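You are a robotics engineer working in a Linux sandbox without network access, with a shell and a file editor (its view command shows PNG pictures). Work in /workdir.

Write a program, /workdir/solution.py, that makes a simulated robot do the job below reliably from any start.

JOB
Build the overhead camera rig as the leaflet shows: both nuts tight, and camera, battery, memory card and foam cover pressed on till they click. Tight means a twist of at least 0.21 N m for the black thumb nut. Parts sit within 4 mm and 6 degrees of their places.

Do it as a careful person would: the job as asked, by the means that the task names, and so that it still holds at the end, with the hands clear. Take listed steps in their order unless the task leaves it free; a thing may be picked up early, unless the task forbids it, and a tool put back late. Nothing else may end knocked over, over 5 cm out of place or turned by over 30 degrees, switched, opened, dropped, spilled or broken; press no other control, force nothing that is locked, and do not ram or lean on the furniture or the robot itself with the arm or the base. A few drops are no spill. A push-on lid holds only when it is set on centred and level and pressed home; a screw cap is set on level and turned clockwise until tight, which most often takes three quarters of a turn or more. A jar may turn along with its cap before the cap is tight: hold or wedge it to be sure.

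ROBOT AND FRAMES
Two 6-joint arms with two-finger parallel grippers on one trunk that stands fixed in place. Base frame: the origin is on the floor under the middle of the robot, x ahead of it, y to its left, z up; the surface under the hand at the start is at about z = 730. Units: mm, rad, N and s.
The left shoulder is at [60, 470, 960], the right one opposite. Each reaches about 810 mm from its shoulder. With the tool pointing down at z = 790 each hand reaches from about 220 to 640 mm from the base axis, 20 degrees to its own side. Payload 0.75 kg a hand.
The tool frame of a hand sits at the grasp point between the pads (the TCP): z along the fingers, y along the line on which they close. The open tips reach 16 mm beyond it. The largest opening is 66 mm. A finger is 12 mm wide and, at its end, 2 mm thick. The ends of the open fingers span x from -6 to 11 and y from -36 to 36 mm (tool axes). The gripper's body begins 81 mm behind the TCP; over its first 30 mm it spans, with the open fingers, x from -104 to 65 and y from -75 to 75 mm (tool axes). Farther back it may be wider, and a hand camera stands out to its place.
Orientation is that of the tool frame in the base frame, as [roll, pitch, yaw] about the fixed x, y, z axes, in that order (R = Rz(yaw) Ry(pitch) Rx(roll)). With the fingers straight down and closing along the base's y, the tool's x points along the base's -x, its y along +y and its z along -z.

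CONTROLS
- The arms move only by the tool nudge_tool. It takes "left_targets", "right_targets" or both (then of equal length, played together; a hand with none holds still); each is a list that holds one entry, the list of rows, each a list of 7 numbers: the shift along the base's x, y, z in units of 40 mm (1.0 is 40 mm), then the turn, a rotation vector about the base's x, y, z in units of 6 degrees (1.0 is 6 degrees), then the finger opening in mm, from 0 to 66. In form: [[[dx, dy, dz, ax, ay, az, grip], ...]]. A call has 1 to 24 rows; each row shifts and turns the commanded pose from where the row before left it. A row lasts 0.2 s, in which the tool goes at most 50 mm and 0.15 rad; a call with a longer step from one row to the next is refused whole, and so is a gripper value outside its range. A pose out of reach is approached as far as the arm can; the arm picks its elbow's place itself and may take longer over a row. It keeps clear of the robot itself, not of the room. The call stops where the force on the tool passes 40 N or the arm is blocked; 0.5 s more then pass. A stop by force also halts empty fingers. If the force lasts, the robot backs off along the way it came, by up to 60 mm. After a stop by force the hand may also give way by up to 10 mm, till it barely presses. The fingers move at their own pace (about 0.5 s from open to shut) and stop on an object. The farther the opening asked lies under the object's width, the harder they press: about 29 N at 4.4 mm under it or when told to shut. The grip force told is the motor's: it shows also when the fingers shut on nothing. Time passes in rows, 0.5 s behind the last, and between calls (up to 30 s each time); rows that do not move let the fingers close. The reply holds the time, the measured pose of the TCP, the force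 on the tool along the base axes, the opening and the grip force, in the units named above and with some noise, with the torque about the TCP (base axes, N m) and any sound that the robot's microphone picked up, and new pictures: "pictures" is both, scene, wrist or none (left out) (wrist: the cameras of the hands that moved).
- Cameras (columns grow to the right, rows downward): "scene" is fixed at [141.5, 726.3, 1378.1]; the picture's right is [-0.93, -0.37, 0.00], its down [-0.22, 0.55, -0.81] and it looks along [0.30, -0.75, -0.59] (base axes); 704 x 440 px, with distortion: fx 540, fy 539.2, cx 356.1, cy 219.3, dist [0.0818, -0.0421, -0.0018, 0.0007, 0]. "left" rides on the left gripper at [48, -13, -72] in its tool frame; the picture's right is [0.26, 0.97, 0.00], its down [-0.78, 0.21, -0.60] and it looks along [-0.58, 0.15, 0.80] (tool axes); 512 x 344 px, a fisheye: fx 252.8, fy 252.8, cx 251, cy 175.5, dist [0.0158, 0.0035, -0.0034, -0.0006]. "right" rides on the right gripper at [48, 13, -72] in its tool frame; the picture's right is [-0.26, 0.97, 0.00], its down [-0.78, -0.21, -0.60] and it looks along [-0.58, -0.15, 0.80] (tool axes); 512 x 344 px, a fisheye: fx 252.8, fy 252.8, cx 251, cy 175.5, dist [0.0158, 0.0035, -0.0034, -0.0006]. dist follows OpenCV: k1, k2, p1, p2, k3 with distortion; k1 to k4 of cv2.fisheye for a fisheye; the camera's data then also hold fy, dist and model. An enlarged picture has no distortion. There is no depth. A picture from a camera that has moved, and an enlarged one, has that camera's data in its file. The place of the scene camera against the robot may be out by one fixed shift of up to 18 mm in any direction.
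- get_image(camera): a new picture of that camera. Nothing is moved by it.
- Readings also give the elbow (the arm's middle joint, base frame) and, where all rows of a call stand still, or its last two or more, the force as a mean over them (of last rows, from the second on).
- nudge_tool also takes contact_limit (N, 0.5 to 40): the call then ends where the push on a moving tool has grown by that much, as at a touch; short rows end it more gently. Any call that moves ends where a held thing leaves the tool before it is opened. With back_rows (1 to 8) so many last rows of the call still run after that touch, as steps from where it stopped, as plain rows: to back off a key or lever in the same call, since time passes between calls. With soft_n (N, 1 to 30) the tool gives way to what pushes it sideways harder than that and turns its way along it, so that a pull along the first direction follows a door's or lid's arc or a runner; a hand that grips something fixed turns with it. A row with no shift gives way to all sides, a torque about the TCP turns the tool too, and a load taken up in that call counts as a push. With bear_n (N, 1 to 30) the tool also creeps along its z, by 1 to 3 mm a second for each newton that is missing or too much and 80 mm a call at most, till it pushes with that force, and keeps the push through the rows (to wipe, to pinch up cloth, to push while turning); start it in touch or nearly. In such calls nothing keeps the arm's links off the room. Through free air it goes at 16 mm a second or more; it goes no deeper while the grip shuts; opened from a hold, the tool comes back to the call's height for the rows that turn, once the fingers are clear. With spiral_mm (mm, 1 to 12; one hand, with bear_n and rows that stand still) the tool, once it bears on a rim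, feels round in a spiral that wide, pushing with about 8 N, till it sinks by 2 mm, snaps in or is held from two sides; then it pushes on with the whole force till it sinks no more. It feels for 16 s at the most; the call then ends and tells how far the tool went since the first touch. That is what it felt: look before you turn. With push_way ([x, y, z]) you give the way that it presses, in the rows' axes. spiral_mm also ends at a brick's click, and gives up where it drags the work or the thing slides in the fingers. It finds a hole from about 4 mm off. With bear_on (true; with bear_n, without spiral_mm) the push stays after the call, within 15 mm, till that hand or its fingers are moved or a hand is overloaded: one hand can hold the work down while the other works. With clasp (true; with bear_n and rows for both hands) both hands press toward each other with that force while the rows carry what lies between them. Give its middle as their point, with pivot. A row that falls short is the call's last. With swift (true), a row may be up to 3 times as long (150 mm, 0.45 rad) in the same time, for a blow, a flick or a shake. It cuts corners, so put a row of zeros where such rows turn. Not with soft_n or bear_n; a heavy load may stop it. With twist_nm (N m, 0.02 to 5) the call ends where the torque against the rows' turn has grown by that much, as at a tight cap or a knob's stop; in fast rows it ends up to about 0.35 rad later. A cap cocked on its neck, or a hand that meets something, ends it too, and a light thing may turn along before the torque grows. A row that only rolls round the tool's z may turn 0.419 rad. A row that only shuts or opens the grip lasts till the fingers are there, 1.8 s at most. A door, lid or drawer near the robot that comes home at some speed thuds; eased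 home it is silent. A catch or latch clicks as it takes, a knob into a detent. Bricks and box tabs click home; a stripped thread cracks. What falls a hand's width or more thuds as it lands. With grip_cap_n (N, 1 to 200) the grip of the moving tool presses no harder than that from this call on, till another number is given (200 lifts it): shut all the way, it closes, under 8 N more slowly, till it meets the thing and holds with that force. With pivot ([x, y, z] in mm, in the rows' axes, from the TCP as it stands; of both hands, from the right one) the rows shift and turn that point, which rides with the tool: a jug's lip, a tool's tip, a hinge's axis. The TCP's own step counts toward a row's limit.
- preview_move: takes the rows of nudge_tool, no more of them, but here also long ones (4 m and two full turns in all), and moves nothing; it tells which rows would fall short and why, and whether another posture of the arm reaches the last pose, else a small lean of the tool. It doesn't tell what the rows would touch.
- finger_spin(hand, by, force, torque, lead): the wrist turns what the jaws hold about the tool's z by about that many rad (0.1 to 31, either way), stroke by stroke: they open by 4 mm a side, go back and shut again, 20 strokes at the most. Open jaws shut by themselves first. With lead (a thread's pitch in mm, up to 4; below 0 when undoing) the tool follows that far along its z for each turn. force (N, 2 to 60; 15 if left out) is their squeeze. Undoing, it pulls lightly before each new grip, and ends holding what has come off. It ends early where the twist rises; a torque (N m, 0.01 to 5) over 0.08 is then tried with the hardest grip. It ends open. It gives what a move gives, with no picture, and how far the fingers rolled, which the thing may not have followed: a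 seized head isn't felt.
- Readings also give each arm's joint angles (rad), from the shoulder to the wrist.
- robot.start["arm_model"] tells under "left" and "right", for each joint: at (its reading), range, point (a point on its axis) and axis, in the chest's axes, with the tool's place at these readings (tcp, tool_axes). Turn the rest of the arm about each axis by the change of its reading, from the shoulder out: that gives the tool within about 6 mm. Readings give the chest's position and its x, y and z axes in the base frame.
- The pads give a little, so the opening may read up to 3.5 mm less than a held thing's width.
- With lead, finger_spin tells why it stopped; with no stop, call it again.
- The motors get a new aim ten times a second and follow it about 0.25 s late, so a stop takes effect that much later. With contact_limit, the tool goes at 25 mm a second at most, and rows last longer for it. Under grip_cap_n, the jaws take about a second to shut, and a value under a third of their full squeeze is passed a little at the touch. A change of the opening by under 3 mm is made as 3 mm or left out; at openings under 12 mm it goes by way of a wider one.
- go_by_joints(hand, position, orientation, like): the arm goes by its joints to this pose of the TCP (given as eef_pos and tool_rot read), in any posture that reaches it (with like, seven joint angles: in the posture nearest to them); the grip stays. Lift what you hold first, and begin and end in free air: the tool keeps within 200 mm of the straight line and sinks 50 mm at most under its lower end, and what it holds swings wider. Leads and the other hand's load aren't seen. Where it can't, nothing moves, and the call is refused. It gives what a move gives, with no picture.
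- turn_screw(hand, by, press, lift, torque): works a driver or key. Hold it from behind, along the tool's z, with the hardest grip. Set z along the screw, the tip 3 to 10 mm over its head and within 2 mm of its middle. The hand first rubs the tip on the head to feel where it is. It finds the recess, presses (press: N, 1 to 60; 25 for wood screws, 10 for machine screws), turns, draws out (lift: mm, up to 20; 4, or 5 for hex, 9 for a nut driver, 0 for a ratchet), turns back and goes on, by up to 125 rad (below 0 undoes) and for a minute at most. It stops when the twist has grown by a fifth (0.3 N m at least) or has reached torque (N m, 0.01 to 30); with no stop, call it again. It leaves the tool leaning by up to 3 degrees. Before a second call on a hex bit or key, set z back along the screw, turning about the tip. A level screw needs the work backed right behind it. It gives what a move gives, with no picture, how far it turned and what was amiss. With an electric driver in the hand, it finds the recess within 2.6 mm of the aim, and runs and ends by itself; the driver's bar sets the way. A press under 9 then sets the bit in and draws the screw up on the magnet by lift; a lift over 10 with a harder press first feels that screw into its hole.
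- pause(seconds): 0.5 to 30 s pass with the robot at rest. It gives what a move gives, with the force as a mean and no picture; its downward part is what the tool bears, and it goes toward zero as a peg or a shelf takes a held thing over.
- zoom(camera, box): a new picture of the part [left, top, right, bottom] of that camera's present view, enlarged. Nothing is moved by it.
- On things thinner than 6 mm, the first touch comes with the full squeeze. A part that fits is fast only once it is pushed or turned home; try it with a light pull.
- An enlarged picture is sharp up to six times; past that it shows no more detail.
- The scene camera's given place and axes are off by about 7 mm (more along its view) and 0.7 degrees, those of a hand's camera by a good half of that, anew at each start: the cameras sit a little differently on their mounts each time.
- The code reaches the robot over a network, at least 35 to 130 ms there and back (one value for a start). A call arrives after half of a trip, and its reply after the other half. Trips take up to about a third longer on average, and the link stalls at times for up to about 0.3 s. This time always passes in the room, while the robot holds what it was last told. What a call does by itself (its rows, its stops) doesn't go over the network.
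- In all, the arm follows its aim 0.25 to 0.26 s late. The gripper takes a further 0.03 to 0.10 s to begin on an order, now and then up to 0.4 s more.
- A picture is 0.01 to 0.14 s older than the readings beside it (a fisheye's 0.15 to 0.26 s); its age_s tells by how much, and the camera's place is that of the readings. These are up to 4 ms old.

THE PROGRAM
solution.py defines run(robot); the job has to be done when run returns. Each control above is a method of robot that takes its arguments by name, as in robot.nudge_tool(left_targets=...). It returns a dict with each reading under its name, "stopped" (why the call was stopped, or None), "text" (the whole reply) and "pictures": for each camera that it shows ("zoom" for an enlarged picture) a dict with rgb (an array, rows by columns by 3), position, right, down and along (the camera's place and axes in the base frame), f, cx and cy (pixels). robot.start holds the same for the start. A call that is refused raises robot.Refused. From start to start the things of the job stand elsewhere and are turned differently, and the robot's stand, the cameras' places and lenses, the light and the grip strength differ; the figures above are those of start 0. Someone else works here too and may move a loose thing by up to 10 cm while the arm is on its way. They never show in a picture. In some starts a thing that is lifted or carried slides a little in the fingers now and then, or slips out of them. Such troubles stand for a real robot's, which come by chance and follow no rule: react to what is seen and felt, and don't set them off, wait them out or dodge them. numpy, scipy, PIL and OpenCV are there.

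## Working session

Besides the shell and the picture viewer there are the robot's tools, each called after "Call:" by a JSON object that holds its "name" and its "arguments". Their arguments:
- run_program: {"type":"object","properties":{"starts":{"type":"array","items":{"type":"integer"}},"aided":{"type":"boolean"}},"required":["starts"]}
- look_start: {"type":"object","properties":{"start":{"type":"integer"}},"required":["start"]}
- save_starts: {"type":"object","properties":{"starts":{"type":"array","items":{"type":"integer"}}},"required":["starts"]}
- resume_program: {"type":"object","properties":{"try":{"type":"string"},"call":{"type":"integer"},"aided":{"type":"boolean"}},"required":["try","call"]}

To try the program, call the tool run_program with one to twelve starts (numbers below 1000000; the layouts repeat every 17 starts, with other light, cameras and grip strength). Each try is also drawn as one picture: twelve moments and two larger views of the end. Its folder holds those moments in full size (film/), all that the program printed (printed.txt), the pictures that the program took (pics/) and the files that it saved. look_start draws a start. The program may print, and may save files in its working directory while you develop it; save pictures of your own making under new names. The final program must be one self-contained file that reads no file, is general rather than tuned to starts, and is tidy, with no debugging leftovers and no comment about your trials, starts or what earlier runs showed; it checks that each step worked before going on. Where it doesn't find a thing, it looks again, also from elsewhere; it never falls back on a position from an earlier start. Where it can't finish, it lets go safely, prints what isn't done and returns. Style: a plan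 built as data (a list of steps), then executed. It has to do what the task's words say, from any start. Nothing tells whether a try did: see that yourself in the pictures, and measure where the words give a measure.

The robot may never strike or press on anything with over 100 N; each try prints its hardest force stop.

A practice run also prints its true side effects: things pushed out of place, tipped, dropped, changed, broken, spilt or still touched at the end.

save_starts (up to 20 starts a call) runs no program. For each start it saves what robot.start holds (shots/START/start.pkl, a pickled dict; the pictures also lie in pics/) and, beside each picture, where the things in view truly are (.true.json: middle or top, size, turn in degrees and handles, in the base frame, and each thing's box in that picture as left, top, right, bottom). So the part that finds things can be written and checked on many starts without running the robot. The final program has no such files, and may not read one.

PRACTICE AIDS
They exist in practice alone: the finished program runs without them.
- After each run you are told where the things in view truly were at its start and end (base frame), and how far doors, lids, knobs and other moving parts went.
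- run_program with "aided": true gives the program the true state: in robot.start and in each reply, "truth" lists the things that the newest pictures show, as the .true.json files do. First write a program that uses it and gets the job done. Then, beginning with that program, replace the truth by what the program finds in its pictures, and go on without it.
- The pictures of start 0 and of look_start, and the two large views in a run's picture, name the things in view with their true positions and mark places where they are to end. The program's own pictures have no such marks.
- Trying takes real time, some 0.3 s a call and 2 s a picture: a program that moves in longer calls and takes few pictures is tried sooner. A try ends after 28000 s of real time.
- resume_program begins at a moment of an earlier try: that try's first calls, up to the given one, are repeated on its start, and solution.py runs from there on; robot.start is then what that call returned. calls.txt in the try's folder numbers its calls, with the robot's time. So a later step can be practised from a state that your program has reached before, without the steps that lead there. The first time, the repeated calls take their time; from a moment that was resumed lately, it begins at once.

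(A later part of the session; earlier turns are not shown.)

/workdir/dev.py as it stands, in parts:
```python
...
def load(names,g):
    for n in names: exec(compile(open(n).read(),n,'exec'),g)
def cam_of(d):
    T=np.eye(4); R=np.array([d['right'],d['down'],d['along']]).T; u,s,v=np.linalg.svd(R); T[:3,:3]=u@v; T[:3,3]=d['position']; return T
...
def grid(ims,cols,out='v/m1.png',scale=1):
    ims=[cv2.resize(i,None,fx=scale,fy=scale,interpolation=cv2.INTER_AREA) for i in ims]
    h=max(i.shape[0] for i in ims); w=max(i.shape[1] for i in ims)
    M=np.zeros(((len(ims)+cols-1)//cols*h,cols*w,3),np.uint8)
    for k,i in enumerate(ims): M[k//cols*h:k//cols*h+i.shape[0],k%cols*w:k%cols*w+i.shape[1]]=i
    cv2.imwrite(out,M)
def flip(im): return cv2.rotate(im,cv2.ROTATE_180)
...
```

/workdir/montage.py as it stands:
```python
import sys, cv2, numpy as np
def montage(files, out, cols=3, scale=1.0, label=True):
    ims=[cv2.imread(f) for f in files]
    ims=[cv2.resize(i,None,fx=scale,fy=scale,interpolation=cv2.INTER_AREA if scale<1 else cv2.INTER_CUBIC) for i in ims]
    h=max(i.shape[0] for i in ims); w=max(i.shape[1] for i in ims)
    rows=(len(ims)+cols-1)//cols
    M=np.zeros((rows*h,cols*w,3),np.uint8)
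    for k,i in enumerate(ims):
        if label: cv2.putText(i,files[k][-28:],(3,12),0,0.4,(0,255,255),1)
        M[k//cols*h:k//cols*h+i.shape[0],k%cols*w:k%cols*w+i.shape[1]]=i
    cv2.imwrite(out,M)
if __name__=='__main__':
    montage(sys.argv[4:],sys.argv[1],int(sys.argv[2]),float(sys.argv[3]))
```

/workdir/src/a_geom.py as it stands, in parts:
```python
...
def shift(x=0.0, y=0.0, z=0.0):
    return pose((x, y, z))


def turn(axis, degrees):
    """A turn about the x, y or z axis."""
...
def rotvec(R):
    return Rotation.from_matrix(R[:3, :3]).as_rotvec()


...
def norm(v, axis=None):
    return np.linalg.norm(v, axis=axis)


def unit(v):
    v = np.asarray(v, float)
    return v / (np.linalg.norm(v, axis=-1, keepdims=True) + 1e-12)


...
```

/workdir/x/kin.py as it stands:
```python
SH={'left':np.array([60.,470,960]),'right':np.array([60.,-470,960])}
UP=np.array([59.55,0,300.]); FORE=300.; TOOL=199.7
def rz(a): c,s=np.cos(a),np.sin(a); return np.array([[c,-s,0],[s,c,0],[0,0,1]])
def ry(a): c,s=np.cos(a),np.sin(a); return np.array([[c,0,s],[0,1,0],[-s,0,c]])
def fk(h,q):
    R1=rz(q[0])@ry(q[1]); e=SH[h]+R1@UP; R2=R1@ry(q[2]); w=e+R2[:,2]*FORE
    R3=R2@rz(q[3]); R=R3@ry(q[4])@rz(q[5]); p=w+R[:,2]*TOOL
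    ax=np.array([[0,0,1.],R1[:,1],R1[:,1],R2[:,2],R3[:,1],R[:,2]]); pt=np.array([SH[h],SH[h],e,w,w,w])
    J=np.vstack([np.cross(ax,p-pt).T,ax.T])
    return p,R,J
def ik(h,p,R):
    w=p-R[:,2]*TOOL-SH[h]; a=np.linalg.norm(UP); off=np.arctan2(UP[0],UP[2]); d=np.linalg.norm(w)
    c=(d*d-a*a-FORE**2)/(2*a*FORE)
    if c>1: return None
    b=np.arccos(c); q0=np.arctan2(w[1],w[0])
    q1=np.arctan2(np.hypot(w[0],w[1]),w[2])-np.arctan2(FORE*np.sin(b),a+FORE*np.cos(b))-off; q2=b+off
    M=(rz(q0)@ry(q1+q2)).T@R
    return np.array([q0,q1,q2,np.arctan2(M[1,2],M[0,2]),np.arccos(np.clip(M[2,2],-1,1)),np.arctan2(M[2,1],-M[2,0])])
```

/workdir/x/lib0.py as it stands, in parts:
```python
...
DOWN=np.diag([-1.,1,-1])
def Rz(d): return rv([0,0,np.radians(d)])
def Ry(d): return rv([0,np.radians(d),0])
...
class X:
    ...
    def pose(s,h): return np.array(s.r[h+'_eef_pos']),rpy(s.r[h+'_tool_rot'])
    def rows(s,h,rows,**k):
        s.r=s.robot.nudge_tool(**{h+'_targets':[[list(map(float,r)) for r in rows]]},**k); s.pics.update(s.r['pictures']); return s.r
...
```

```bash
cd /workdir && ./py -c "
import pickle,numpy as np
np.set_printoptions(precision=1,suppress=True,linewidth=200)
L=pickle.load(open('runs/012_start3/log.pkl','rb'));q0=L[0][1]
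for t,c,q,tm,f in L: print('%-5s'%t,' '.join('%6.1f'%v for v in ((c-q0)*1e3 if t!='A' else c)),'|',' '.join('%6.1f'%v for v in ((q-q0)*1e3 if t!='A' else q)),'|',' '.join('%5.1f'%v for v in (c-q)*1e3),f)
"
```

```text
gbj      0.0    0.0    0.0    0.0    0.0    0.0 |    2.5    4.8    0.6    0.8    8.7    3.6 |  -2.5  -4.8  -0.6  -0.8  -8.7  -3.6 [0.5, 0.0, 0.8]
still    0.0    0.0    0.0    0.0    0.0    0.0 |    2.5    5.2    1.1    0.8    7.8    3.6 |  -2.5  -5.2  -1.1  -0.8  -7.8  -3.6 [1.2, 0.2, 2.1]
still    0.0    0.0    0.0    0.0    0.0    0.0 |    2.4    5.1    2.0    0.9    7.0    3.5 |  -2.4  -5.1  -2.0  -0.9  -7.0  -3.5 [-0.4, 0.0, 0.7]
loop     2.0    8.0    6.0    3.0    4.0    3.0 |    3.8   11.7   10.1   -4.0    4.4    8.3 |  -1.8  -3.7  -4.1   7.0  -0.4  -5.3 [0.6, -0.3, 1.3]
loop     4.0   16.0   12.0    6.0    8.0    6.0 |    3.7   21.8   11.5   14.6    6.6   -4.4 |   0.3  -5.8   0.5  -8.6   1.4  10.4 [-0.3, 0.0, 1.3]
loop     6.0   24.0   18.0    9.0   12.0    9.0 |    4.0   28.6   21.2    7.1   13.2   11.6 |   2.0  -4.6  -3.2   1.9  -1.2  -2.6 [-1.2, -0.4, 0.9]
loop     8.0   32.0   24.0   12.0   16.0   12.0 |    5.3   35.1   26.4    9.5   16.3   11.6 |   2.7  -3.1  -2.4   2.5  -0.3   0.4 [0.1, 0.9, 0.8]
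loop    10.0   40.0   30.0   15.0   20.0   15.0 |    6.0   44.5   31.5   21.1   19.6    6.4 |   4.0  -4.5  -1.5  -6.1   0.4   8.6 [-0.4, 0.3, -0.3]
loop    12.0   48.0   36.0   18.0   24.0   18.0 |    7.3   50.9   36.9   18.0   24.8   13.9 |   4.7  -2.9  -0.9  -0.0  -0.8   4.1 [-0.3, -0.5, 1.2]
loop    14.0   56.0   42.0   21.0   28.0   21.0 |   12.3   61.4   42.8   12.3   26.2   26.1 |   1.7  -5.4  -0.8   8.7   1.8  -5.1 [0.3, -0.1, 0.5]
loop    12.0   48.0   36.0   18.0   24.0   18.0 |   11.9   60.4   46.3   19.5   26.5   21.2 |   0.1 -12.4 -10.3  -1.5  -2.5  -3.2 [-0.3, -0.3, 0.2]
loop    10.0   40.0   30.0   15.0   20.0   15.0 |   12.4   61.0   42.7   12.5   24.9   20.9 |  -2.4 -21.0 -12.7   2.5  -4.9  -5.9 [-1.5, -0.4, -1.3]
loop     8.0   32.0   24.0   12.0   16.0   12.0 |   11.6   60.2   37.8   15.5   21.8   12.4 |  -3.6 -28.2 -13.8  -3.5  -5.8  -0.4 [-0.9, -0.3, -0.7]
loop     6.0   24.0   18.0    9.0   12.0    9.0 |   10.1   58.7   29.3   11.6   19.8   10.2 |  -4.1 -34.7 -11.3  -2.6  -7.8  -1.2 [1.1, 0.4, -1.4]
loop     4.0   16.0   12.0    6.0    8.0    6.0 |    9.7   47.3   29.4    8.3   10.3    8.3 |  -5.7 -31.3 -17.4  -2.3  -2.3  -2.3 [1.4, 0.1, -1.5]
loop     2.0    8.0    6.0    3.0    4.0    3.0 |    5.4   37.2   24.0   11.5    8.8   -1.5 |  -3.4 -29.2 -18.0  -8.5  -4.8   4.5 [0.0, -0.3, -1.7]
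loop    -0.0    0.0   -0.0    0.0    0.0   -0.0 |    3.7   27.8   18.6   10.7    0.6   -6.4 |  -3.7 -27.8 -18.6 -10.7  -0.6   6.4 [1.3, 0.4, -1.3]
loop    -2.0   -8.0   -6.0   -3.0   -4.0   -3.0 |    4.9   22.0    8.2  -10.9    0.9    2.8 |  -6.9 -30.0 -14.2   7.9  -4.9  -5.8 [0.0, 0.2, -1.5]
loop    -4.0  -16.0  -12.0   -6.0   -8.0   -6.0 |    4.5   13.5    4.1  -21.7    1.7   12.3 |  -8.5 -29.5 -16.1  15.7  -9.7 -18.3 [0.4, -0.4, -0.5]
loop    -6.0  -24.0  -18.0   -9.0  -12.0   -9.0 |   -2.5    6.5   -0.8  -18.7   -5.5    4.3 |  -3.5 -30.5 -17.2   9.7  -6.5 -13.3 [1.3, -0.7, -1.5]
loop    -8.0  -32.0  -24.0  -12.0  -16.0  -12.0 |   -3.5   -1.9   -4.1  -10.7  -13.2  -17.1 |  -4.5 -30.1 -19.9  -1.3  -2.8   5.1 [0.3, 0.2, -0.9]
loop   -10.0  -40.0  -30.0  -15.0  -20.0  -15.0 |   -4.2   -8.7  -11.4  -29.8  -16.8    3.1 |  -5.8 -31.3 -18.6  14.8  -3.2 -18.1 [0.2, 0.2, -1.8]
loop   -12.0  -48.0  -36.0  -18.0  -24.0  -18.0 |   -6.5  -18.1  -19.1  -30.8  -21.0   -2.5 |  -5.5 -29.9 -16.9  12.8  -3.0 -15.5 [2.1, 0.8, -1.7]
loop   -14.0  -56.0  -42.0  -21.0  -28.0  -21.0 |  -10.7  -25.2  -25.0  -22.4  -22.4  -19.2 |  -3.3 -30.8 -17.0   1.4  -5.6  -1.8 [1.0, 1.3, -1.9]
loop   -12.0  -48.0  -36.0  -18.0  -24.0  -18.0 |  -10.9  -26.3  -24.5  -19.5  -24.9  -21.9 |  -1.1 -21.7 -11.5   1.5   0.9   3.9 [0.6, 1.0, 0.0]
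loop   -10.0  -40.0  -30.0  -15.0  -20.0  -15.0 |  -10.3  -26.2  -23.8  -22.6  -23.3   -8.6 |   0.3 -13.8  -6.2   7.6   3.3  -6.4 [1.4, 0.7, 0.7]
loop    -8.0  -32.0  -24.0  -12.0  -16.0  -12.0 |  -10.5  -25.5  -20.4  -12.6  -17.4  -18.2 |   2.5  -6.5  -3.6   0.6   1.4   6.2 [1.0, 0.0, 1.7]
loop    -6.0  -24.0  -18.0   -9.0  -12.0   -9.0 |  -10.7  -21.4  -14.1    0.0  -13.6  -19.8 |   4.7  -2.6  -3.9  -9.0   1.6  10.8 [0.5, 0.4, 1.5]
loop    -4.0  -16.0  -12.0   -6.0   -8.0   -6.0 |   -4.4  -14.2   -7.2  -19.6  -10.4    6.9 |   0.4  -1.8  -4.8  13.6   2.4 -12.9 [0.4, -0.6, 0.4]
loop    -2.0   -8.0   -6.0   -3.0   -4.0   -3.0 |   -5.0   -8.1    3.4   -5.3  -11.2   -0.5 |   3.0   0.1  -9.4   2.3   7.2  -2.5 [0.0, 0.0, 1.2]
loop    -0.0    0.0   -0.0    0.0    0.0   -0.0 |   -0.6    0.8    3.7   -6.7    3.6    1.7 |   0.6  -0.8  -3.7   6.7  -3.6  -1.7 [-0.1, 0.3, 1.0]
fine     1.0    1.0    1.0    1.0    1.0    1.0 |   -1.4    4.8    3.0    1.6    4.3   -4.0 |   2.4  -3.8  -2.0  -0.6  -3.3   5.0 [0.2, -0.3, 0.9]
fine     2.0    2.0    2.0    2.0    2.0    2.0 |   -0.3    5.2    5.9   -1.2    3.1    6.4 |   2.3  -3.2  -3.9   3.2  -1.1  -4.4 [0.3, -0.1, 1.0]
fine     3.0    3.0    3.0    3.0    3.0    3.0 |    2.8    5.1    9.7   -9.4    2.4   13.0 |   0.2  -2.1  -6.7  12.4   0.6 -10.0 [-0.4, 0.1, 1.3]
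fine     4.0    4.0    4.0    4.0    4.0    4.0 |    2.3    7.3   10.3   -0.9    1.5    9.7 |   1.7  -3.3  -6.3   4.9   2.5  -5.7 [-0.1, -0.7, 1.2]
fine     5.0    5.0    5.0    5.0    5.0    5.0 |    2.2    7.9   12.1   -0.8   -0.8    9.6 |   2.8  -2.9  -7.1   5.8   5.8  -4.6 [-0.3, 0.2, 0.9]
fine     6.0    6.0    6.0    6.0    6.0    6.0 |    5.4   12.5   12.8   -5.8    7.9   17.5 |   0.6  -6.5  -6.8  11.8  -1.9 -11.5 [-2.9, -1.0, -0.1]
fine     7.0    7.0    7.0    7.0    7.0    7.0 |    5.2   12.9   12.8   15.0    9.3   -5.2 |   1.8  -5.9  -5.8  -8.0  -2.3  12.2 [-1.2, -0.2, 0.5]
fine     8.0    8.0    8.0    8.0    8.0    8.0 |    6.0   15.1   11.6   13.6   10.3   -1.7 |   2.0  -7.1  -3.6  -5.6  -2.3   9.7 [-0.6, -0.7, 1.3]
hold     8.0    8.0    8.0    8.0    8.0    8.0 |    6.1   15.2   12.4   13.4    9.3   -1.5 |   1.9  -7.2  -4.4  -5.4  -1.3   9.5 [0.1, 0.1, 0.7]
hold     8.0    8.0    8.0    8.0    8.0    8.0 |    6.5   14.8   13.9   12.9    8.3   -0.7 |   1.5  -6.8  -5.9  -4.9  -0.3   8.7 [0.2, -0.3, 0.1]
hold     8.0    8.0    8.0    8.0    8.0    8.0 |    6.5   15.3   13.3   12.9    9.3   -0.8 |   1.5  -7.3  -5.3  -4.9  -1.3   8.8 [-0.6, -0.2, 0.8]
A        0.6   -0.2    1.8    0.0    1.5    0.6 |    0.6   -0.2    1.8   -0.0    1.5    0.6 |   1.2 -14.6  -8.6   2.6  15.4  12.6 [1.6, 2.1, 0.5]
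B        0.0    0.0    0.0    0.0    0.0    0.0 |    7.5    1.0   24.5  -22.5    5.9   26.3 |  -7.5  -1.0 -24.5  22.5  -5.9 -26.3 [-2.3, -0.8, 0.6]
B2       0.0    0.0    0.0    0.0    0.0    0.0 |    2.8    4.3   17.8    2.0    1.0   -1.8 |  -2.8  -4.3 -17.8  -2.0  -1.0   1.8 [-2.1, -1.1, -0.3]
A        0.6   -0.2    1.8    0.0    1.5    0.6 |    0.6   -0.2    1.8   -0.0    1.5    0.6 |   1.5 -26.8   4.9   5.5   9.5   4.7 [3.4, 1.2, 1.0]
B        0.0    0.0    0.0    0.0    0.0    0.0 |    0.7    3.3   22.3    2.9    0.5   -5.9 |  -0.7  -3.3 -22.3  -2.9  -0.5   5.9 [-2.5, -1.3, 0.8]
B2       0.0    0.0    0.0    0.0    0.0    0.0 |    1.6    4.9   20.6    1.6   -2.3   -0.1 |  -1.6  -4.9 -20.6  -1.6   2.3   0.1 [-2.4, -1.4, 0.4]
A        0.6   -0.2    1.8    0.0    1.5    0.6 |    0.6   -0.2    1.8   -0.0    1.5    0.6 |   4.2 -19.7  -1.6   8.6  11.6   5.2 [1.9, 1.6, 0.4]
B        0.0    0.0    0.0    0.0    0.0    0.0 |    1.7   -1.7   17.9   -2.6   13.9   -0.2 |  -1.7   1.7 -17.9   2.6 -13.9   0.2 [-3.1, -2.0, 0.3]
B2       0.0    0.0    0.0    0.0    0.0    0.0 |    1.6    0.2   17.5   -0.2    6.4    0.0 |  -1.6  -0.2 -17.5   0.2  -6.4  -0.0 [-2.2, -1.2, 0.9]
```

```bash
cd /workdir && cat > x/e2.py <<'E'
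def run(robot):
    x=X(robot); L=[]
    C={h:(x.pose(h)[0]+[0,0,7],DOWN) for h in ('left','right')}
    def log(tag): L.append((tag,C[h],x.pose(h),x.r['time'],x.r[h+'_ft_force'],x.r[h+'_moment']))
    def cmd(h,p,R,g=0,hold=0,tag='',**k):
        p=np.array(p,float); p0,R0=C[h]; d=p-p0; w=Rot.from_matrix(R@R0.T).as_rotvec()
        n=int(max(np.linalg.norm(d)/45,np.linalg.norm(w)/0.14))+1
        if np.linalg.norm(w)<1e-9: w*=0
        x.rows(h,[list(d/n/40)+list(np.degrees(w)/n/6)+[g]]*n+[[0,0,0,0,0,0,g]]*hold,**k); C[h]=(p,R)
        if x.r['stopped']: print(tag,x.r['stopped'])
        log(tag)
    h='right'
    P=np.array([520,-90,900.]); R=Rz(40)@Ry(-35)@DOWN
    def gbj(P,R):
        x.r=robot.go_by_joints(hand=h,position=list(P),orientation=list(Rot.from_matrix(R).as_euler('xyz'))); C[h]=(P,R); log('gbj')
    gbj(P,R)
    for st in (0.01,0.2,1,3):
        for k in range(8): P=P-[0,0,st]; cmd(h,P,R,tag=str(st))
    for k in range(8): P=P-[0,0,2]; cmd(h,P,R,tag='2h',hold=2)
    for k in range(4): gbj(P,R); P=P-[0,0,2]
    P[2]=790; cmd(h,P,R,tag='down')
    for k in range(30):
        P=P-[0,0,6]; cmd(h,P,R,tag='press',hold=2)
        if np.linalg.norm(x.r[h+'_ft_force'])>32: break
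    for k in range(5): P=P+[0,0,20]; cmd(h,P,R,tag='up',hold=2)
    cmd(h,P,R,tag='bear',hold=14,bear_n=10,push_way=[0,0,-1]); print(x.r['text'][:200])
    cmd(h,P,R,tag='bear',hold=14,bear_n=20,push_way=[0,0,-1]); print(x.r['text'][:200])
    cmd(h,P,R,tag='after',hold=2)
    for k in range(4): P=P+[0,0,15]; cmd(h,P,R,tag='up',hold=2)
    pickle.dump(L,open('log.pkl','wb'))
E
cat x/lib0.py x/kin.py x/e2.py > solution.py
```

```text
(no output)
```

Call:
{"name": "run_program", "arguments": {"starts": [3]}}

```text
start 3: the program ran to its end; ended at 67 s after 66 calls; force stops 1, the hardest at 40 N; side effects: none; picture: runs/013_start3/film.png
truly, at the start (base frame, mm): rig foot middle [518.0, -70.0, 769.0], turned -90.0 degrees; rig post middle [588.0, 260.0, 854.0], turned -90.0 degrees; spacer sleeve middle [284.0, -42.0, 760.0], turned 157.0 degrees; light panel middle [482.0, 164.0, 767.0], turned 142.0 degrees; diffuser middle [363.0, 281.0, 778.0], turned -90.0 degrees; rig post middle [588.0, 180.0, 854.0], turned -90.0 degrees; spacer sleeve middle [290.0, -98.0, 760.0], turned 158.0 degrees; light panel middle [487.0, 282.0, 767.0], turned -76.0 degrees; diffuser middle [363.0, 231.0, 778.0], turned -90.0 degrees; camera bridge middle [368.0, -70.0, 769.0], turned -90.0 degrees; camera lens middle [482.0, -305.0, 773.0], turned -90.0 degrees; microphone middle [588.0, -310.0, 784.0], turned -90.0 degrees; black thumb nut middle [297.0, -174.0, 750.0], turned 136.0 degrees; black thumb nut middle [296.0, -320.0, 750.0], turned 163.0 degrees; film camera middle [480.0, -451.0, 763.0], turned 111.0 degrees; camera battery middle [588.0, -410.0, 771.0], turned -90.0 degrees
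truly, at the end (base frame, mm): rig foot middle [518.0, -70.0, 769.0], turned -90.0 degrees; rig post middle [588.0, 260.0, 854.0], turned -90.0 degrees; spacer sleeve middle [284.0, -42.0, 760.0], turned 157.0 degrees; light panel middle [482.0, 164.0, 767.0], turned 142.0 degrees; diffuser middle [363.0, 281.0, 778.0], turned -90.0 degrees; rig post middle [588.0, 180.0, 854.0], turned -90.0 degrees; spacer sleeve middle [290.0, -98.0, 760.0], turned 158.0 degrees; light panel middle [487.0, 282.0, 767.0], turned -76.0 degrees; diffuser middle [363.0, 231.0, 778.0], turned -90.0 degrees; camera bridge middle [368.0, -70.0, 769.0], turned -90.0 degrees; camera lens middle [482.0, -305.0, 773.0], turned -90.0 degrees; black thumb nut middle [297.0, -174.0, 750.0], turned 136.0 degrees; black thumb nut middle [296.0, -320.0, 750.0], turned 163.0 degrees; film camera middle [480.0, -451.0, 763.0], turned 111.0 degrees; foam cover middle [371.0, -446.0, 761.0], turned 4.0 degrees; beige styling board middle [463.0, -70.0, 736.0], turned -90.0 degrees
time: 60.1
left_eef_pos: [340.6, 88.6, 1029.2]
left_tool_rot: [3.124, -0.008, 3.136]
left_ft_force: [-0.1, -0.7, -0.2]
left_mean force: [-0.16, 0.13, -0.03]
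left_moment: [-0.02, 0.03, -0.01]
left_grip
bear stopped in row 4 (right hand): the force on the tool passed its limit at 40 N (the readings are from after the stop); the commanded pose is now the measured one
time: 61.4
left_eef_pos: [340.6, 88.6, 1029.2]
left_tool_rot: [3.124, -0.008, 3.136]
left_ft_force: [0.1, -0.4, -0.2]
left_mean force: [0.22, 0.04, -0.14]
left_moment: [0.02, -0.02, 0.01]
left_gripper
```

```bash
cd /workdir && cat > x/a12.py <<'E'
from x.a2 import *
load(['x/kin.py'],globals())
L=pickle.load(open(sorted(glob.glob('runs/*/log.pkl'))[-1],'rb'))
f=lambda v,n=5:' '.join('%*.1f'%(n,a) for a in v)
for t,c,p,tm,F,M in L:
    print('%-5s %.1f'%(t,p[0][2]),f(p[0]-c[0]),'|',f(rotvec(p[1]@c[1].T)*1e3,4),'|',f(F,4), '|'+f((ik('right',*c)-ik('right',*p))*1e3,4) if t in('press','up') else '')
E
./py x/a12.py
```

```text
gbj   892.6  -4.2  -0.9  -7.4 | -12.5 19.4  5.5 | -0.7 -0.7  0.3 
0.01  893.3  -2.3  -0.5  -6.7 | -9.9  9.8  4.6 | -0.1  0.3  1.0 
0.01  893.1  -2.3  -0.5  -6.9 | -9.9  9.8  4.6 | -0.9  0.3  1.3 
0.01  892.9  -2.4  -0.6  -7.1 | -9.9  9.8  4.6 | -0.5  0.2  1.3 
0.01  892.8  -2.4  -0.6  -7.2 | -11.2 11.3  4.6 |  0.2  1.2  0.3 
0.01  892.4  -2.5  -0.7  -7.6 | -10.0 12.3  5.7 | -0.3  0.1  1.6 
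0.01  892.2  -2.5  -0.8  -7.7 | -10.0 12.3  5.7 |  0.3  0.4  1.2 
0.01  892.1  -2.6  -0.8  -7.8 | -10.0 12.3  5.7 | -0.2  0.6 -0.2 
0.01  891.9  -2.6  -0.9  -8.0 | -10.0 12.3  5.7 |  0.1  0.6  0.9 
0.2   891.9  -2.9  -0.9  -7.8 | -10.0 12.3  5.7 |  0.0  0.2  0.8 
0.2   891.7  -2.9  -1.0  -7.8 | -10.0 12.3  5.7 |  0.2 -0.2  1.2 
0.2   891.5  -3.0  -1.0  -7.8 | -11.9 13.3  5.1 |  0.2  0.3  0.9 
0.2   891.4  -3.0  -1.1  -7.7 | -11.9 13.3  5.1 | -0.5 -0.3  0.7 
0.2   891.1  -2.8  -1.2  -7.8 | -11.9 13.3  5.1 | -0.2 -0.2 -0.2 
0.2   890.9  -2.8  -1.2  -7.8 | -11.9 13.3  5.1 |  0.4  0.1  1.4 
0.2   890.8  -2.8  -1.2  -7.7 | -11.9 13.3  5.1 | -0.3 -0.2  0.6 
0.2   890.7  -2.8  -1.2  -7.6 | -11.9 13.3  5.1 |  0.0 -0.3  1.4 
1     890.8  -2.4  -0.9  -6.5 | -8.7 10.8  5.7 |  0.9  0.7  1.0 
1     889.7  -3.0  -1.2  -6.6 | -9.9 12.4  5.8 |  0.8 -0.2  1.2 
1     889.7  -2.8  -1.0  -5.6 | -9.9  9.8  4.6 | -0.2  0.4  0.0 
1     888.5  -2.7  -1.1  -5.8 | -9.9  9.8  4.6 | -1.0 -0.5  1.5 
1     887.6  -2.4  -0.8  -5.7 | -9.9  9.8  4.6 | -0.6 -0.4  0.7 
1     886.6  -2.5  -1.1  -5.7 | -8.7  8.2  4.6 |  0.5  1.1  2.1 
1     885.7  -2.7  -1.1  -5.6 | -9.3 10.3  5.1 | -0.4  1.4  0.7 
1     885.3  -2.4  -1.0  -5.0 | -8.0  8.8  5.1 |  0.4 -0.2  0.9 
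3     882.4  -2.3  -1.2  -4.9 | -8.0  7.5  4.6 |  1.2 -0.2  1.1 
3     879.3  -2.6  -1.2  -5.0 | -6.7  8.5  3.7 |  0.4  0.1  0.5 
3     875.9  -2.8  -1.2  -5.4 | -9.3 10.3  5.1 | -0.8  0.2  1.2 
3     873.7  -2.6  -1.2  -4.6 | -8.0  8.8  5.1 |  0.9 -0.3  0.0 
3     871.2  -2.8  -1.4  -4.1 | -8.0  8.8  5.1 | -0.1 -0.3  0.4 
3     868.2  -2.2  -1.1  -4.1 | -8.0  7.5  2.6 |  0.3  0.4  1.0 
3     865.1  -2.0  -0.8  -4.2 | -7.9 10.1  5.8 |  0.8  0.0  0.9 
3     862.1  -2.3  -1.1  -4.2 | -7.4  8.0  5.1 | -0.1  0.9  1.9 
2h    860.1  -2.4  -1.1  -4.2 | -7.4  8.0  3.1 |  0.6  0.2  1.1 
2h    856.5  -2.6  -1.4  -5.8 | -9.8 12.5  3.8 | -0.5 -0.6  1.1 
2h    855.8  -2.2  -1.3  -4.5 | -8.0  8.8  3.1 |  0.0  0.2  0.6 
2h    853.2  -2.1  -1.0  -5.1 | -8.0  8.8  5.1 | -0.5  1.4  1.7 
2h    851.4  -2.0  -0.8  -4.9 | -8.0  8.8  3.1 |  0.0  0.6  0.5 
2h    849.5  -2.0  -0.9  -4.8 | -8.0  8.8  3.1 | -0.6 -0.2  1.4 
2h    846.7  -2.2  -1.2  -5.6 | -8.0  8.8  3.1 |  0.8  0.3  1.1 
2h    844.4  -2.2  -1.2  -5.9 | -9.3 10.3  3.1 | -1.2 -0.5  0.9 
gbj   844.2  -2.3  -1.2  -6.1 | -9.3 10.3  3.1 | -0.7  0.4  1.1 
gbj   842.8  -1.9  -0.9  -5.5 | -8.0  8.8  3.1 | -0.2 -0.2  0.4 
gbj   842.1  -2.1  -1.2  -4.2 | -6.0  7.9  3.8 |  0.2  1.0  0.9 
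gbj   839.5  -2.4  -1.5  -4.8 | -8.0  8.8  3.1 | -0.3  0.1  0.8 
down  785.7  -1.5  -1.1  -4.3 | -8.0  8.8  3.1 |  0.0  0.1  0.6 
press 778.0  -1.9  -1.4  -6.0 | -8.0  8.8  3.1 |  0.2  0.2  2.1 | 0.3 -9.0 -1.4 -5.0 -1.5  8.0
press 773.8  -1.5  -1.1  -4.2 | -5.3  7.1  3.8 | -0.5 -0.7  3.1 | 0.8 -5.9 -1.4 -11.1 -1.6 14.2
press 773.6  -0.4  -0.3   1.6 |  0.5 -1.1  3.2 | -3.6 -2.9  9.3 | 0.6  5.0 -4.1 -7.8  0.2 10.9
press 773.5   1.4   1.2   7.5 |  7.4 -9.6  3.1 | -6.9 -4.8 16.5 | 0.6 13.9 -2.6 -7.8  0.8 10.8
press 773.5   3.1   2.3  13.5 | 15.2 -18.8  3.1 | -7.6 -6.1 18.8 | 1.1 24.1 -4.1 -10.6  4.0 13.9
press 773.2   4.8   3.5  19.2 | 22.4 -27.1  3.2 | -8.6 -7.8 22.2 | 1.5 33.4 -4.5 -14.3  6.2 17.8
press 773.2   7.5   5.5  25.2 | 30.6 -35.9  1.7 | -10.6 -8.0 27.1 | 1.8 40.3  0.8 -14.4  6.0 16.4
press 773.3   9.4   7.1  31.3 | 37.7 -45.6  1.1 | -11.6 -9.4 31.1 | 1.3 49.7  1.0 -9.6  8.4 11.4
up    773.6   7.3   5.9  11.6 | 26.7 -32.6  1.1 |  4.8  3.0 10.3 | 0.4  8.1 11.9 -6.6 22.1  7.8
up    774.0   0.5   0.5  -8.0 | -0.2 -0.3  3.2 |  3.8  3.7  2.8 | 0.5 -19.2  5.4 -8.4 13.9 11.4
up    779.3  -5.0  -4.0 -22.7 | -22.1 27.0  5.8 |  2.2  3.1 -1.6 | 1.2 -37.8 -2.6 -13.3  5.3 18.4
up    796.1  -5.8  -4.7 -25.9 | -26.7 32.3  1.7 |  0.8  1.3 -2.3 | 0.2 -40.9 -6.4 -3.1  5.4  4.6
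up    815.5  -7.1  -5.4 -26.5 | -29.8 37.5  2.3 |  0.7  0.2 -2.0 | 0.1 -37.0 -13.6 -5.4  2.6  6.5
bear  773.7  -2.6  -2.3 -68.3 | -9.8 13.8 -0.6 | -2.1 -1.2  3.1 
bear  774.0   0.6  -0.8 -68.0 | -0.9 -0.9 -1.5 |  1.5  1.0 -0.2 
after 773.9   0.4  -0.8 -68.1 | -0.9 -0.9 -1.5 |  0.3  0.0  1.1 
up    777.1  -2.2  -2.8 -79.9 | -15.1 17.2 -1.9 |  2.2  1.4 -2.4 | 0.9 -151.0 -17.6 -2.2 145.8  2.4
up    791.0  -2.2  -2.6 -81.0 | -13.7 18.4 -0.6 |  1.4  0.7 -2.4 | 1.5 -146.6 -30.1 -9.8 153.8 10.1
up    804.9  -2.5  -3.0 -82.1 | -14.9 19.9 -2.6 |  2.6  1.8 -2.2 | 1.3 -140.4 -44.5 -5.1 160.1  3.8
up    818.1  -3.6  -3.6 -83.9 | -18.2 23.7 -0.6 |  0.3  1.2 -2.8 | 1.2 -133.8 -60.8 -7.2 164.7  7.4
```

```bash
cd /workdir && cat > x/a13.py <<'E'
from x.a2 import *
load(['x/kin.py'],globals())
L=pickle.load(open('runs/012_start3/log.pkl','rb'))
f=lambda v,n=5:' '.join('%*.1f'%(n,a) for a in v)
for t,c,q,tm,F in L[:39]:
    p,R,_=fk('right',c); p2,R2,_=fk('right',q); e=Rotation.from_matrix(R).as_euler('xyz'); e2=Rotation.from_matrix(R2).as_euler('xyz')
    R3=Rotation.from_euler('xyz',e.round(2)).as_matrix()
    print(f(p),'|',f(p2-p),'|',f(e*1e3,7),'|',f(((e2-e+3)%(2*np.pi)-3)*1e3),'|',f((ik('right',p,R3)-q)*1e3))
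E
./py x/a13.py
```

```text
520.0 -200.0 960.0 |  -2.0   0.4  -3.9 |  3141.6   698.1 -2618.0 |  -3.6 -14.1  -3.0 |  -2.6  -5.3   1.1   0.0 -11.7  -2.9
520.0 -200.0 960.0 |  -2.0   0.4  -4.2 |  3141.6   698.1 -2618.0 |  -3.6 -14.1  -3.0 |  -2.6  -5.7   0.6   0.0 -10.8  -2.9
520.0 -200.0 960.0 |  -2.1   0.3  -4.4 |  3141.6   698.1 -2618.0 |  -3.6 -14.1  -3.0 |  -2.5  -5.6  -0.4  -0.1 -10.0  -2.7
517.3 -200.0 952.8 |  -1.2  -0.4  -3.6 |  3135.9   680.1 -2623.2 |   4.1  -8.1   3.2 |  -0.8  -3.7  -4.2   0.9  -0.1  -1.4
514.6 -200.2 945.7 |  -0.1   0.7  -2.7 |  3130.6   662.0 -2628.2 |  -1.6  -4.0   3.2 |   0.5  -5.3  -1.3 -10.0   4.6  13.3
511.7 -200.3 938.7 |  -0.4  -1.7  -3.8 |  3125.5   643.9 -2633.0 |   0.5  -8.9  -3.0 |   3.3  -3.4  -6.8  -5.5   5.3   2.6
508.8 -200.5 931.7 |   0.1  -1.9  -2.6 |  3120.7   625.8 -2637.6 |   3.3  -5.8   0.6 |   3.1  -4.3   1.3   0.2  -7.1   4.5
505.8 -200.8 924.8 |   0.3  -1.6  -2.9 |  3116.3   607.6 -2642.1 |  -0.3  -5.6   0.1 |   5.3  -5.2   0.5 -13.6  -3.2  14.6
502.7 -201.2 917.9 |   0.8  -2.3  -1.9 |  3112.0   589.4 -2646.4 |   3.0  -4.4   0.4 |   4.7  -3.1  -0.3  -0.0  -1.8   7.1
499.5 -201.5 911.1 |   0.7  -1.6  -2.9 |  3108.1   571.2 -2650.5 |   5.9  -4.2   1.5 |   2.5  -5.1  -2.0   4.3   3.8  -1.0
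502.7 -201.2 917.9 |  -3.7  -2.1 -10.5 |  3112.0   589.4 -2646.4 |  -2.0 -25.4  -4.6 |   0.1 -12.6  -9.8  -1.5  -3.6  -0.2
505.8 -200.8 924.8 |  -5.4  -2.1 -16.2 |  3116.3   607.6 -2642.1 |   0.7 -38.6  -0.9 |  -1.1 -21.7 -10.7  -5.0  -8.4   0.1
508.8 -200.5 931.7 |  -6.5  -1.4 -20.5 |  3120.7   625.8 -2637.6 |  -1.7 -47.8   0.6 |  -3.2 -29.4 -10.0  -5.8 -12.5   3.8
511.7 -200.3 938.7 |  -6.2  -1.0 -23.4 |  3125.5   643.9 -2633.0 |  -1.5 -53.9   1.0 |  -2.8 -33.5 -14.9 -10.0  -1.4   4.1
514.6 -200.2 945.7 |  -7.1  -0.5 -23.4 |  3130.6   662.0 -2628.2 |  -2.6 -51.0   1.2 |  -5.4 -30.7 -19.2  -3.6   1.0   0.5
517.3 -200.0 952.8 |  -6.9  -1.2 -23.0 |  3135.9   680.1 -2623.2 |  -4.9 -52.1   0.2 |  -2.4 -29.2 -18.1 -14.6  -4.6   8.3
520.0 -200.0 960.0 |  -6.4  -0.4 -22.2 | -3141.6   698.1 -2618.0 |  -6.6 -47.1  -0.0 |  -2.3 -28.3 -16.9 -19.7  -3.5  17.1
522.6 -200.0 967.2 |  -5.7   0.1 -22.3 | -3135.6   716.1 -2612.5 |   4.6 -49.1   8.5 |  -9.9 -31.1 -10.8  26.6 -11.2 -26.9
525.1 -200.1 974.5 |  -6.6  -0.2 -23.5 | -3129.2   734.1 -2606.8 |   3.2 -55.1   2.8 |  -7.8 -28.3 -19.8  11.8  -3.0 -12.0
527.5 -200.2 981.8 |  -5.1  -1.8 -24.2 | -3122.5   752.0 -2600.9 |  -0.5 -54.0  -3.1 |  -2.5 -29.9 -19.0   3.8  -3.2  -7.9
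529.8 -200.4 989.2 |  -5.7  -0.4 -24.8 | -3115.4   769.9 -2594.6 |   1.4 -52.9   8.6 |  -8.3 -30.2 -19.8  23.7  -3.0 -23.7
532.0 -200.6 996.7 |  -4.8  -0.6 -25.1 | -3107.9   787.7 -2588.0 |  -0.1 -52.7  -2.0 |  -6.2 -31.9 -16.6  17.1  -6.8 -19.0
534.1 -200.9 1004.1 |  -4.1  -0.2 -23.7 | -3100.0   805.5 -2581.1 |  -1.0 -49.5  -1.9 |  -6.0 -31.1 -12.9  15.5 -10.3 -19.0
536.1 -201.3 1011.7 |  -4.0  -0.4 -24.8 | -3091.6   823.2 -2573.9 |  -3.4 -53.2  -0.1 |  -3.9 -29.9 -19.8   5.6  -0.5  -8.9
534.1 -200.9 1004.1 |  -1.9  -0.6 -16.5 | -3100.0   805.5 -2581.1 |   4.0 -32.5   7.1 |  -1.5 -22.9  -7.5   4.3  -6.5   0.4
532.0 -200.6 996.7 |  -0.2  -1.0  -9.7 | -3107.9   787.7 -2588.0 |   2.9 -16.7   0.0 |  -0.1 -14.4  -4.3   9.8  -0.3  -7.2
529.8 -200.4 989.2 |   0.2  -1.5  -4.8 | -3115.4   769.9 -2594.6 |   6.4  -8.9   6.6 |  -1.3  -6.5  -3.6  25.6   1.2 -22.6
527.5 -200.2 981.8 |   0.2  -1.9  -2.8 | -3122.5   752.0 -2600.9 |  -1.5  -5.0  -1.1 |   5.6  -2.1  -5.7 -15.0   4.9  16.2
525.1 -200.1 974.5 |  -0.1  -1.6  -2.6 | -3129.2   734.1 -2606.8 |   5.2  -4.1  -1.2 |   1.1  -0.7  -8.5   9.8   9.1  -6.6
522.6 -200.0 967.2 |  -0.4  -2.3  -2.8 | -3135.6   716.1 -2612.5 |   0.6  -2.1  -3.5 |   0.0  -1.0  -6.0  21.1   0.9 -23.6
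520.0 -200.0 960.0 |  -0.9  -1.6  -2.4 | -3141.6   698.1 -2618.0 |   6.6  -8.1   5.0 |   2.0  -1.3  -2.1  -2.3  -6.5   9.0
519.3 -199.7 958.9 |  -0.3  -1.6  -3.2 |  3139.6   695.1 -2619.5 |   3.6  -9.1   3.5 |   2.8  -5.1   2.3  -3.2 -11.1   8.1
518.6 -199.4 957.9 |  -0.3  -1.9  -3.4 |  3137.7   692.1 -2620.9 |   0.3  -8.1  -4.1 |   3.1  -2.6  -5.8  -1.9   2.4   0.2
517.9 -199.1 956.8 |  -0.9  -1.9  -3.7 |  3135.7   689.1 -2622.3 |   6.5  -8.1   1.3 |   1.6  -2.4  -6.0   3.9  -0.7  -3.1
517.2 -198.8 955.8 |  -0.5  -1.8  -4.0 |  3133.8   686.1 -2623.7 |   1.2  -7.1  -3.3 |  -1.4  -4.4  -2.8  23.3  -3.9 -27.6
516.6 -198.5 954.7 |   0.0  -2.2  -3.6 |  3131.9   683.0 -2625.2 |   3.1  -4.0  -1.8 |   3.3  -2.0  -9.8   2.6  10.7   2.5
515.9 -198.2 953.6 |  -1.3  -2.3  -6.3 |  3130.0   680.0 -2626.5 |   5.0 -15.0  -1.5 |   1.7  -6.5  -6.8   5.4  -1.8  -2.2
515.2 -197.8 952.6 |  -1.7  -1.3  -5.7 |  3128.1   677.0 -2627.9 |   0.9 -14.0   4.9 |   3.3  -6.7  -3.1 -17.8  -7.0  23.8
514.5 -197.5 951.5 |  -1.0  -1.3  -5.4 |  3126.3   673.9 -2629.3 |   1.7 -12.9   4.3 |   4.0  -5.9  -7.2 -17.3   4.2  22.4
```

```bash
cd /workdir
./py montage.py v/m1.png 3 0.72 shots/{2,4,6,10,11,13,14,15,16}/pics/000_scene.png
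```

```text
(no output)
```

View /workdir/v/m1.png

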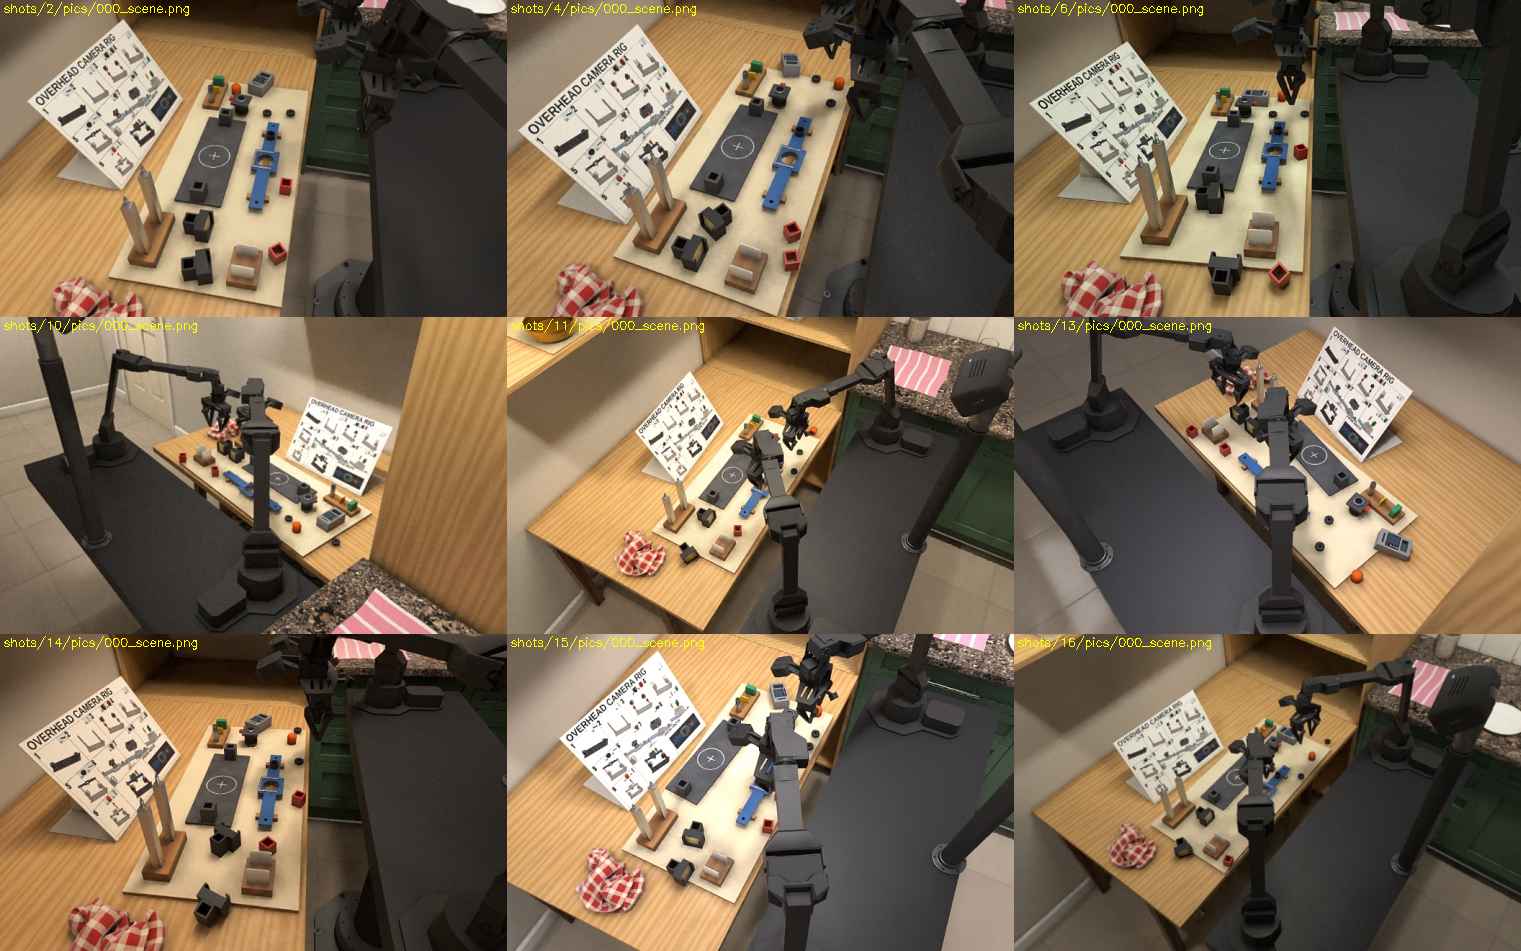

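```bash
cd /workdir && cat > x/a14.py <<'E'
from x.a2 import *
B={2:(460,-56,1),4:(418,-20,0),6:(368,-20,0),10:(409,-18,-1),11:(418,-12,0),13:(361,-72,1),14:(418,-20,0),15:(368,-54,0),16:(414,-27,1)}
O={s:(k%3*507,k//3*317) for k,s in enumerate(B)}
def ray(s,u,v):
    c=pickle.load(open(f'shots/{s}/start.pkl','rb'))['pictures']['scene']
    p=np.array([[[(u-O[s][0])/.72,(v-O[s][1])/.72]]]); K=np.array([[c['f'],0,c['cx']],[0,c['fy'],c['cy']],[0,0,1]])
    xy=cv2.undistortPoints(p,K,np.array(c['dist']))[0,0]; W=inv(shift(B[s][0]+95,B[s][1],0)@turn('z',B[s][2]))@cam_of(c)
    return W[:3,3],unit(W[:3,:3]@np.r_[xy,1])
def at(s,u,v,z): o,d=ray(s,u,v); return (o+d*(z-o[2])/d[2]).round()
def tri(*obs):
    A_=np.zeros((3,3));b=np.zeros(3)
    for ob in obs: o,d=ray(*ob); P=np.eye(3)-np.outer(d,d); A_+=P; b+=P@o
    return np.linalg.solve(A_,b).round()
print('board',[at(2,*p,742) for p in((109,276),(281,306),(311,88),(206,79))],[at(14,*p,742) for p in((124,891),(300,908),(205,727))],[at(13,*p,742) for p in((1338,587),(1417,518))])
print('leaf TL',tri((2,27,99),(6,1030,104),(13,1334,326),(10,312,396),(14,20,744)),'TR',tri((2,99,24),(6,1127,42),(13,1413,385),(10,392,402),(14,121,677)))
print('leaf B',at(2,123,190,732),at(2,184,93,732),at(13,1380,452,732),at(14,126,822,732),at(14,177,740,732))
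print('cupboard',at(14,308,697,730),at(14,132,680,730),at(16,1340,708,730),at(16,1240,672,730),at(10,370,560,730))
print('edge',at(2,290,317,730),at(2,317,70,730),at(14,307,940,730),at(14,311,700,730))
print('cloth',at(11,640,555,745),at(11,660,540,745),at(15,610,880,745),at(15,640,870,745),at(14,125,905,745))
E
./py x/a14.py
```

```text
board [array([198., 387., 742.]), array([-183.,  388.,  742.]), array([-190., -408.,  742.]), array([ 198., -398.,  742.])] [array([179., 388., 742.]), array([-199.,  383.,  742.]), array([ 191., -379.,  742.])] [array([-161., -389.,  742.]), array([ 206., -390.,  742.])]
leaf TL [ 407.  208. 1014.] TR [ 395. -173. 1032.]
leaf B [280. 147. 732.] [ 257. -312.  732.] [ 344. -121.  732.] [274. 170. 732.] [ 275. -282.  732.]
cupboard [-206. -752.  730.] [ 684. -846.  730.] [ -47. -694.  730.] [ 560. -627.  730.] [ -13. -515.  730.]
edge [-204.  402.  730.] [-205. -550.  730.] [-215.  443.  730.] [-220. -719.  730.]
cloth [153. 511. 745.] [127. 425. 745.] [188. 461. 745.] [129. 398. 745.] [160. 422. 745.]
```

```bash
cd /workdir && cat > x/a15.py <<'E'
from x.true3 import *
E=[e for e in L if e['tag'] in('foam','lens','camera')]
print([e['tag'] for e in E])
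br=lambda im:np.clip(255*(im[...,::-1]/255.)**(1/1.5),0,255).astype(np.uint8)
grid([flip(br(E[i]['pic']['rgb'])) for i in (1,3,5,8,13,14)],3)
E
./py x/a15.py; ls runs/007_start0/pics/*.png | wc -l
```

```text
['lens', 'lens', 'lens', 'lens', 'lens', 'lens', 'camera', 'camera', 'camera', 'camera', 'camera', 'camera', 'foam', 'foam', 'foam']
28
```

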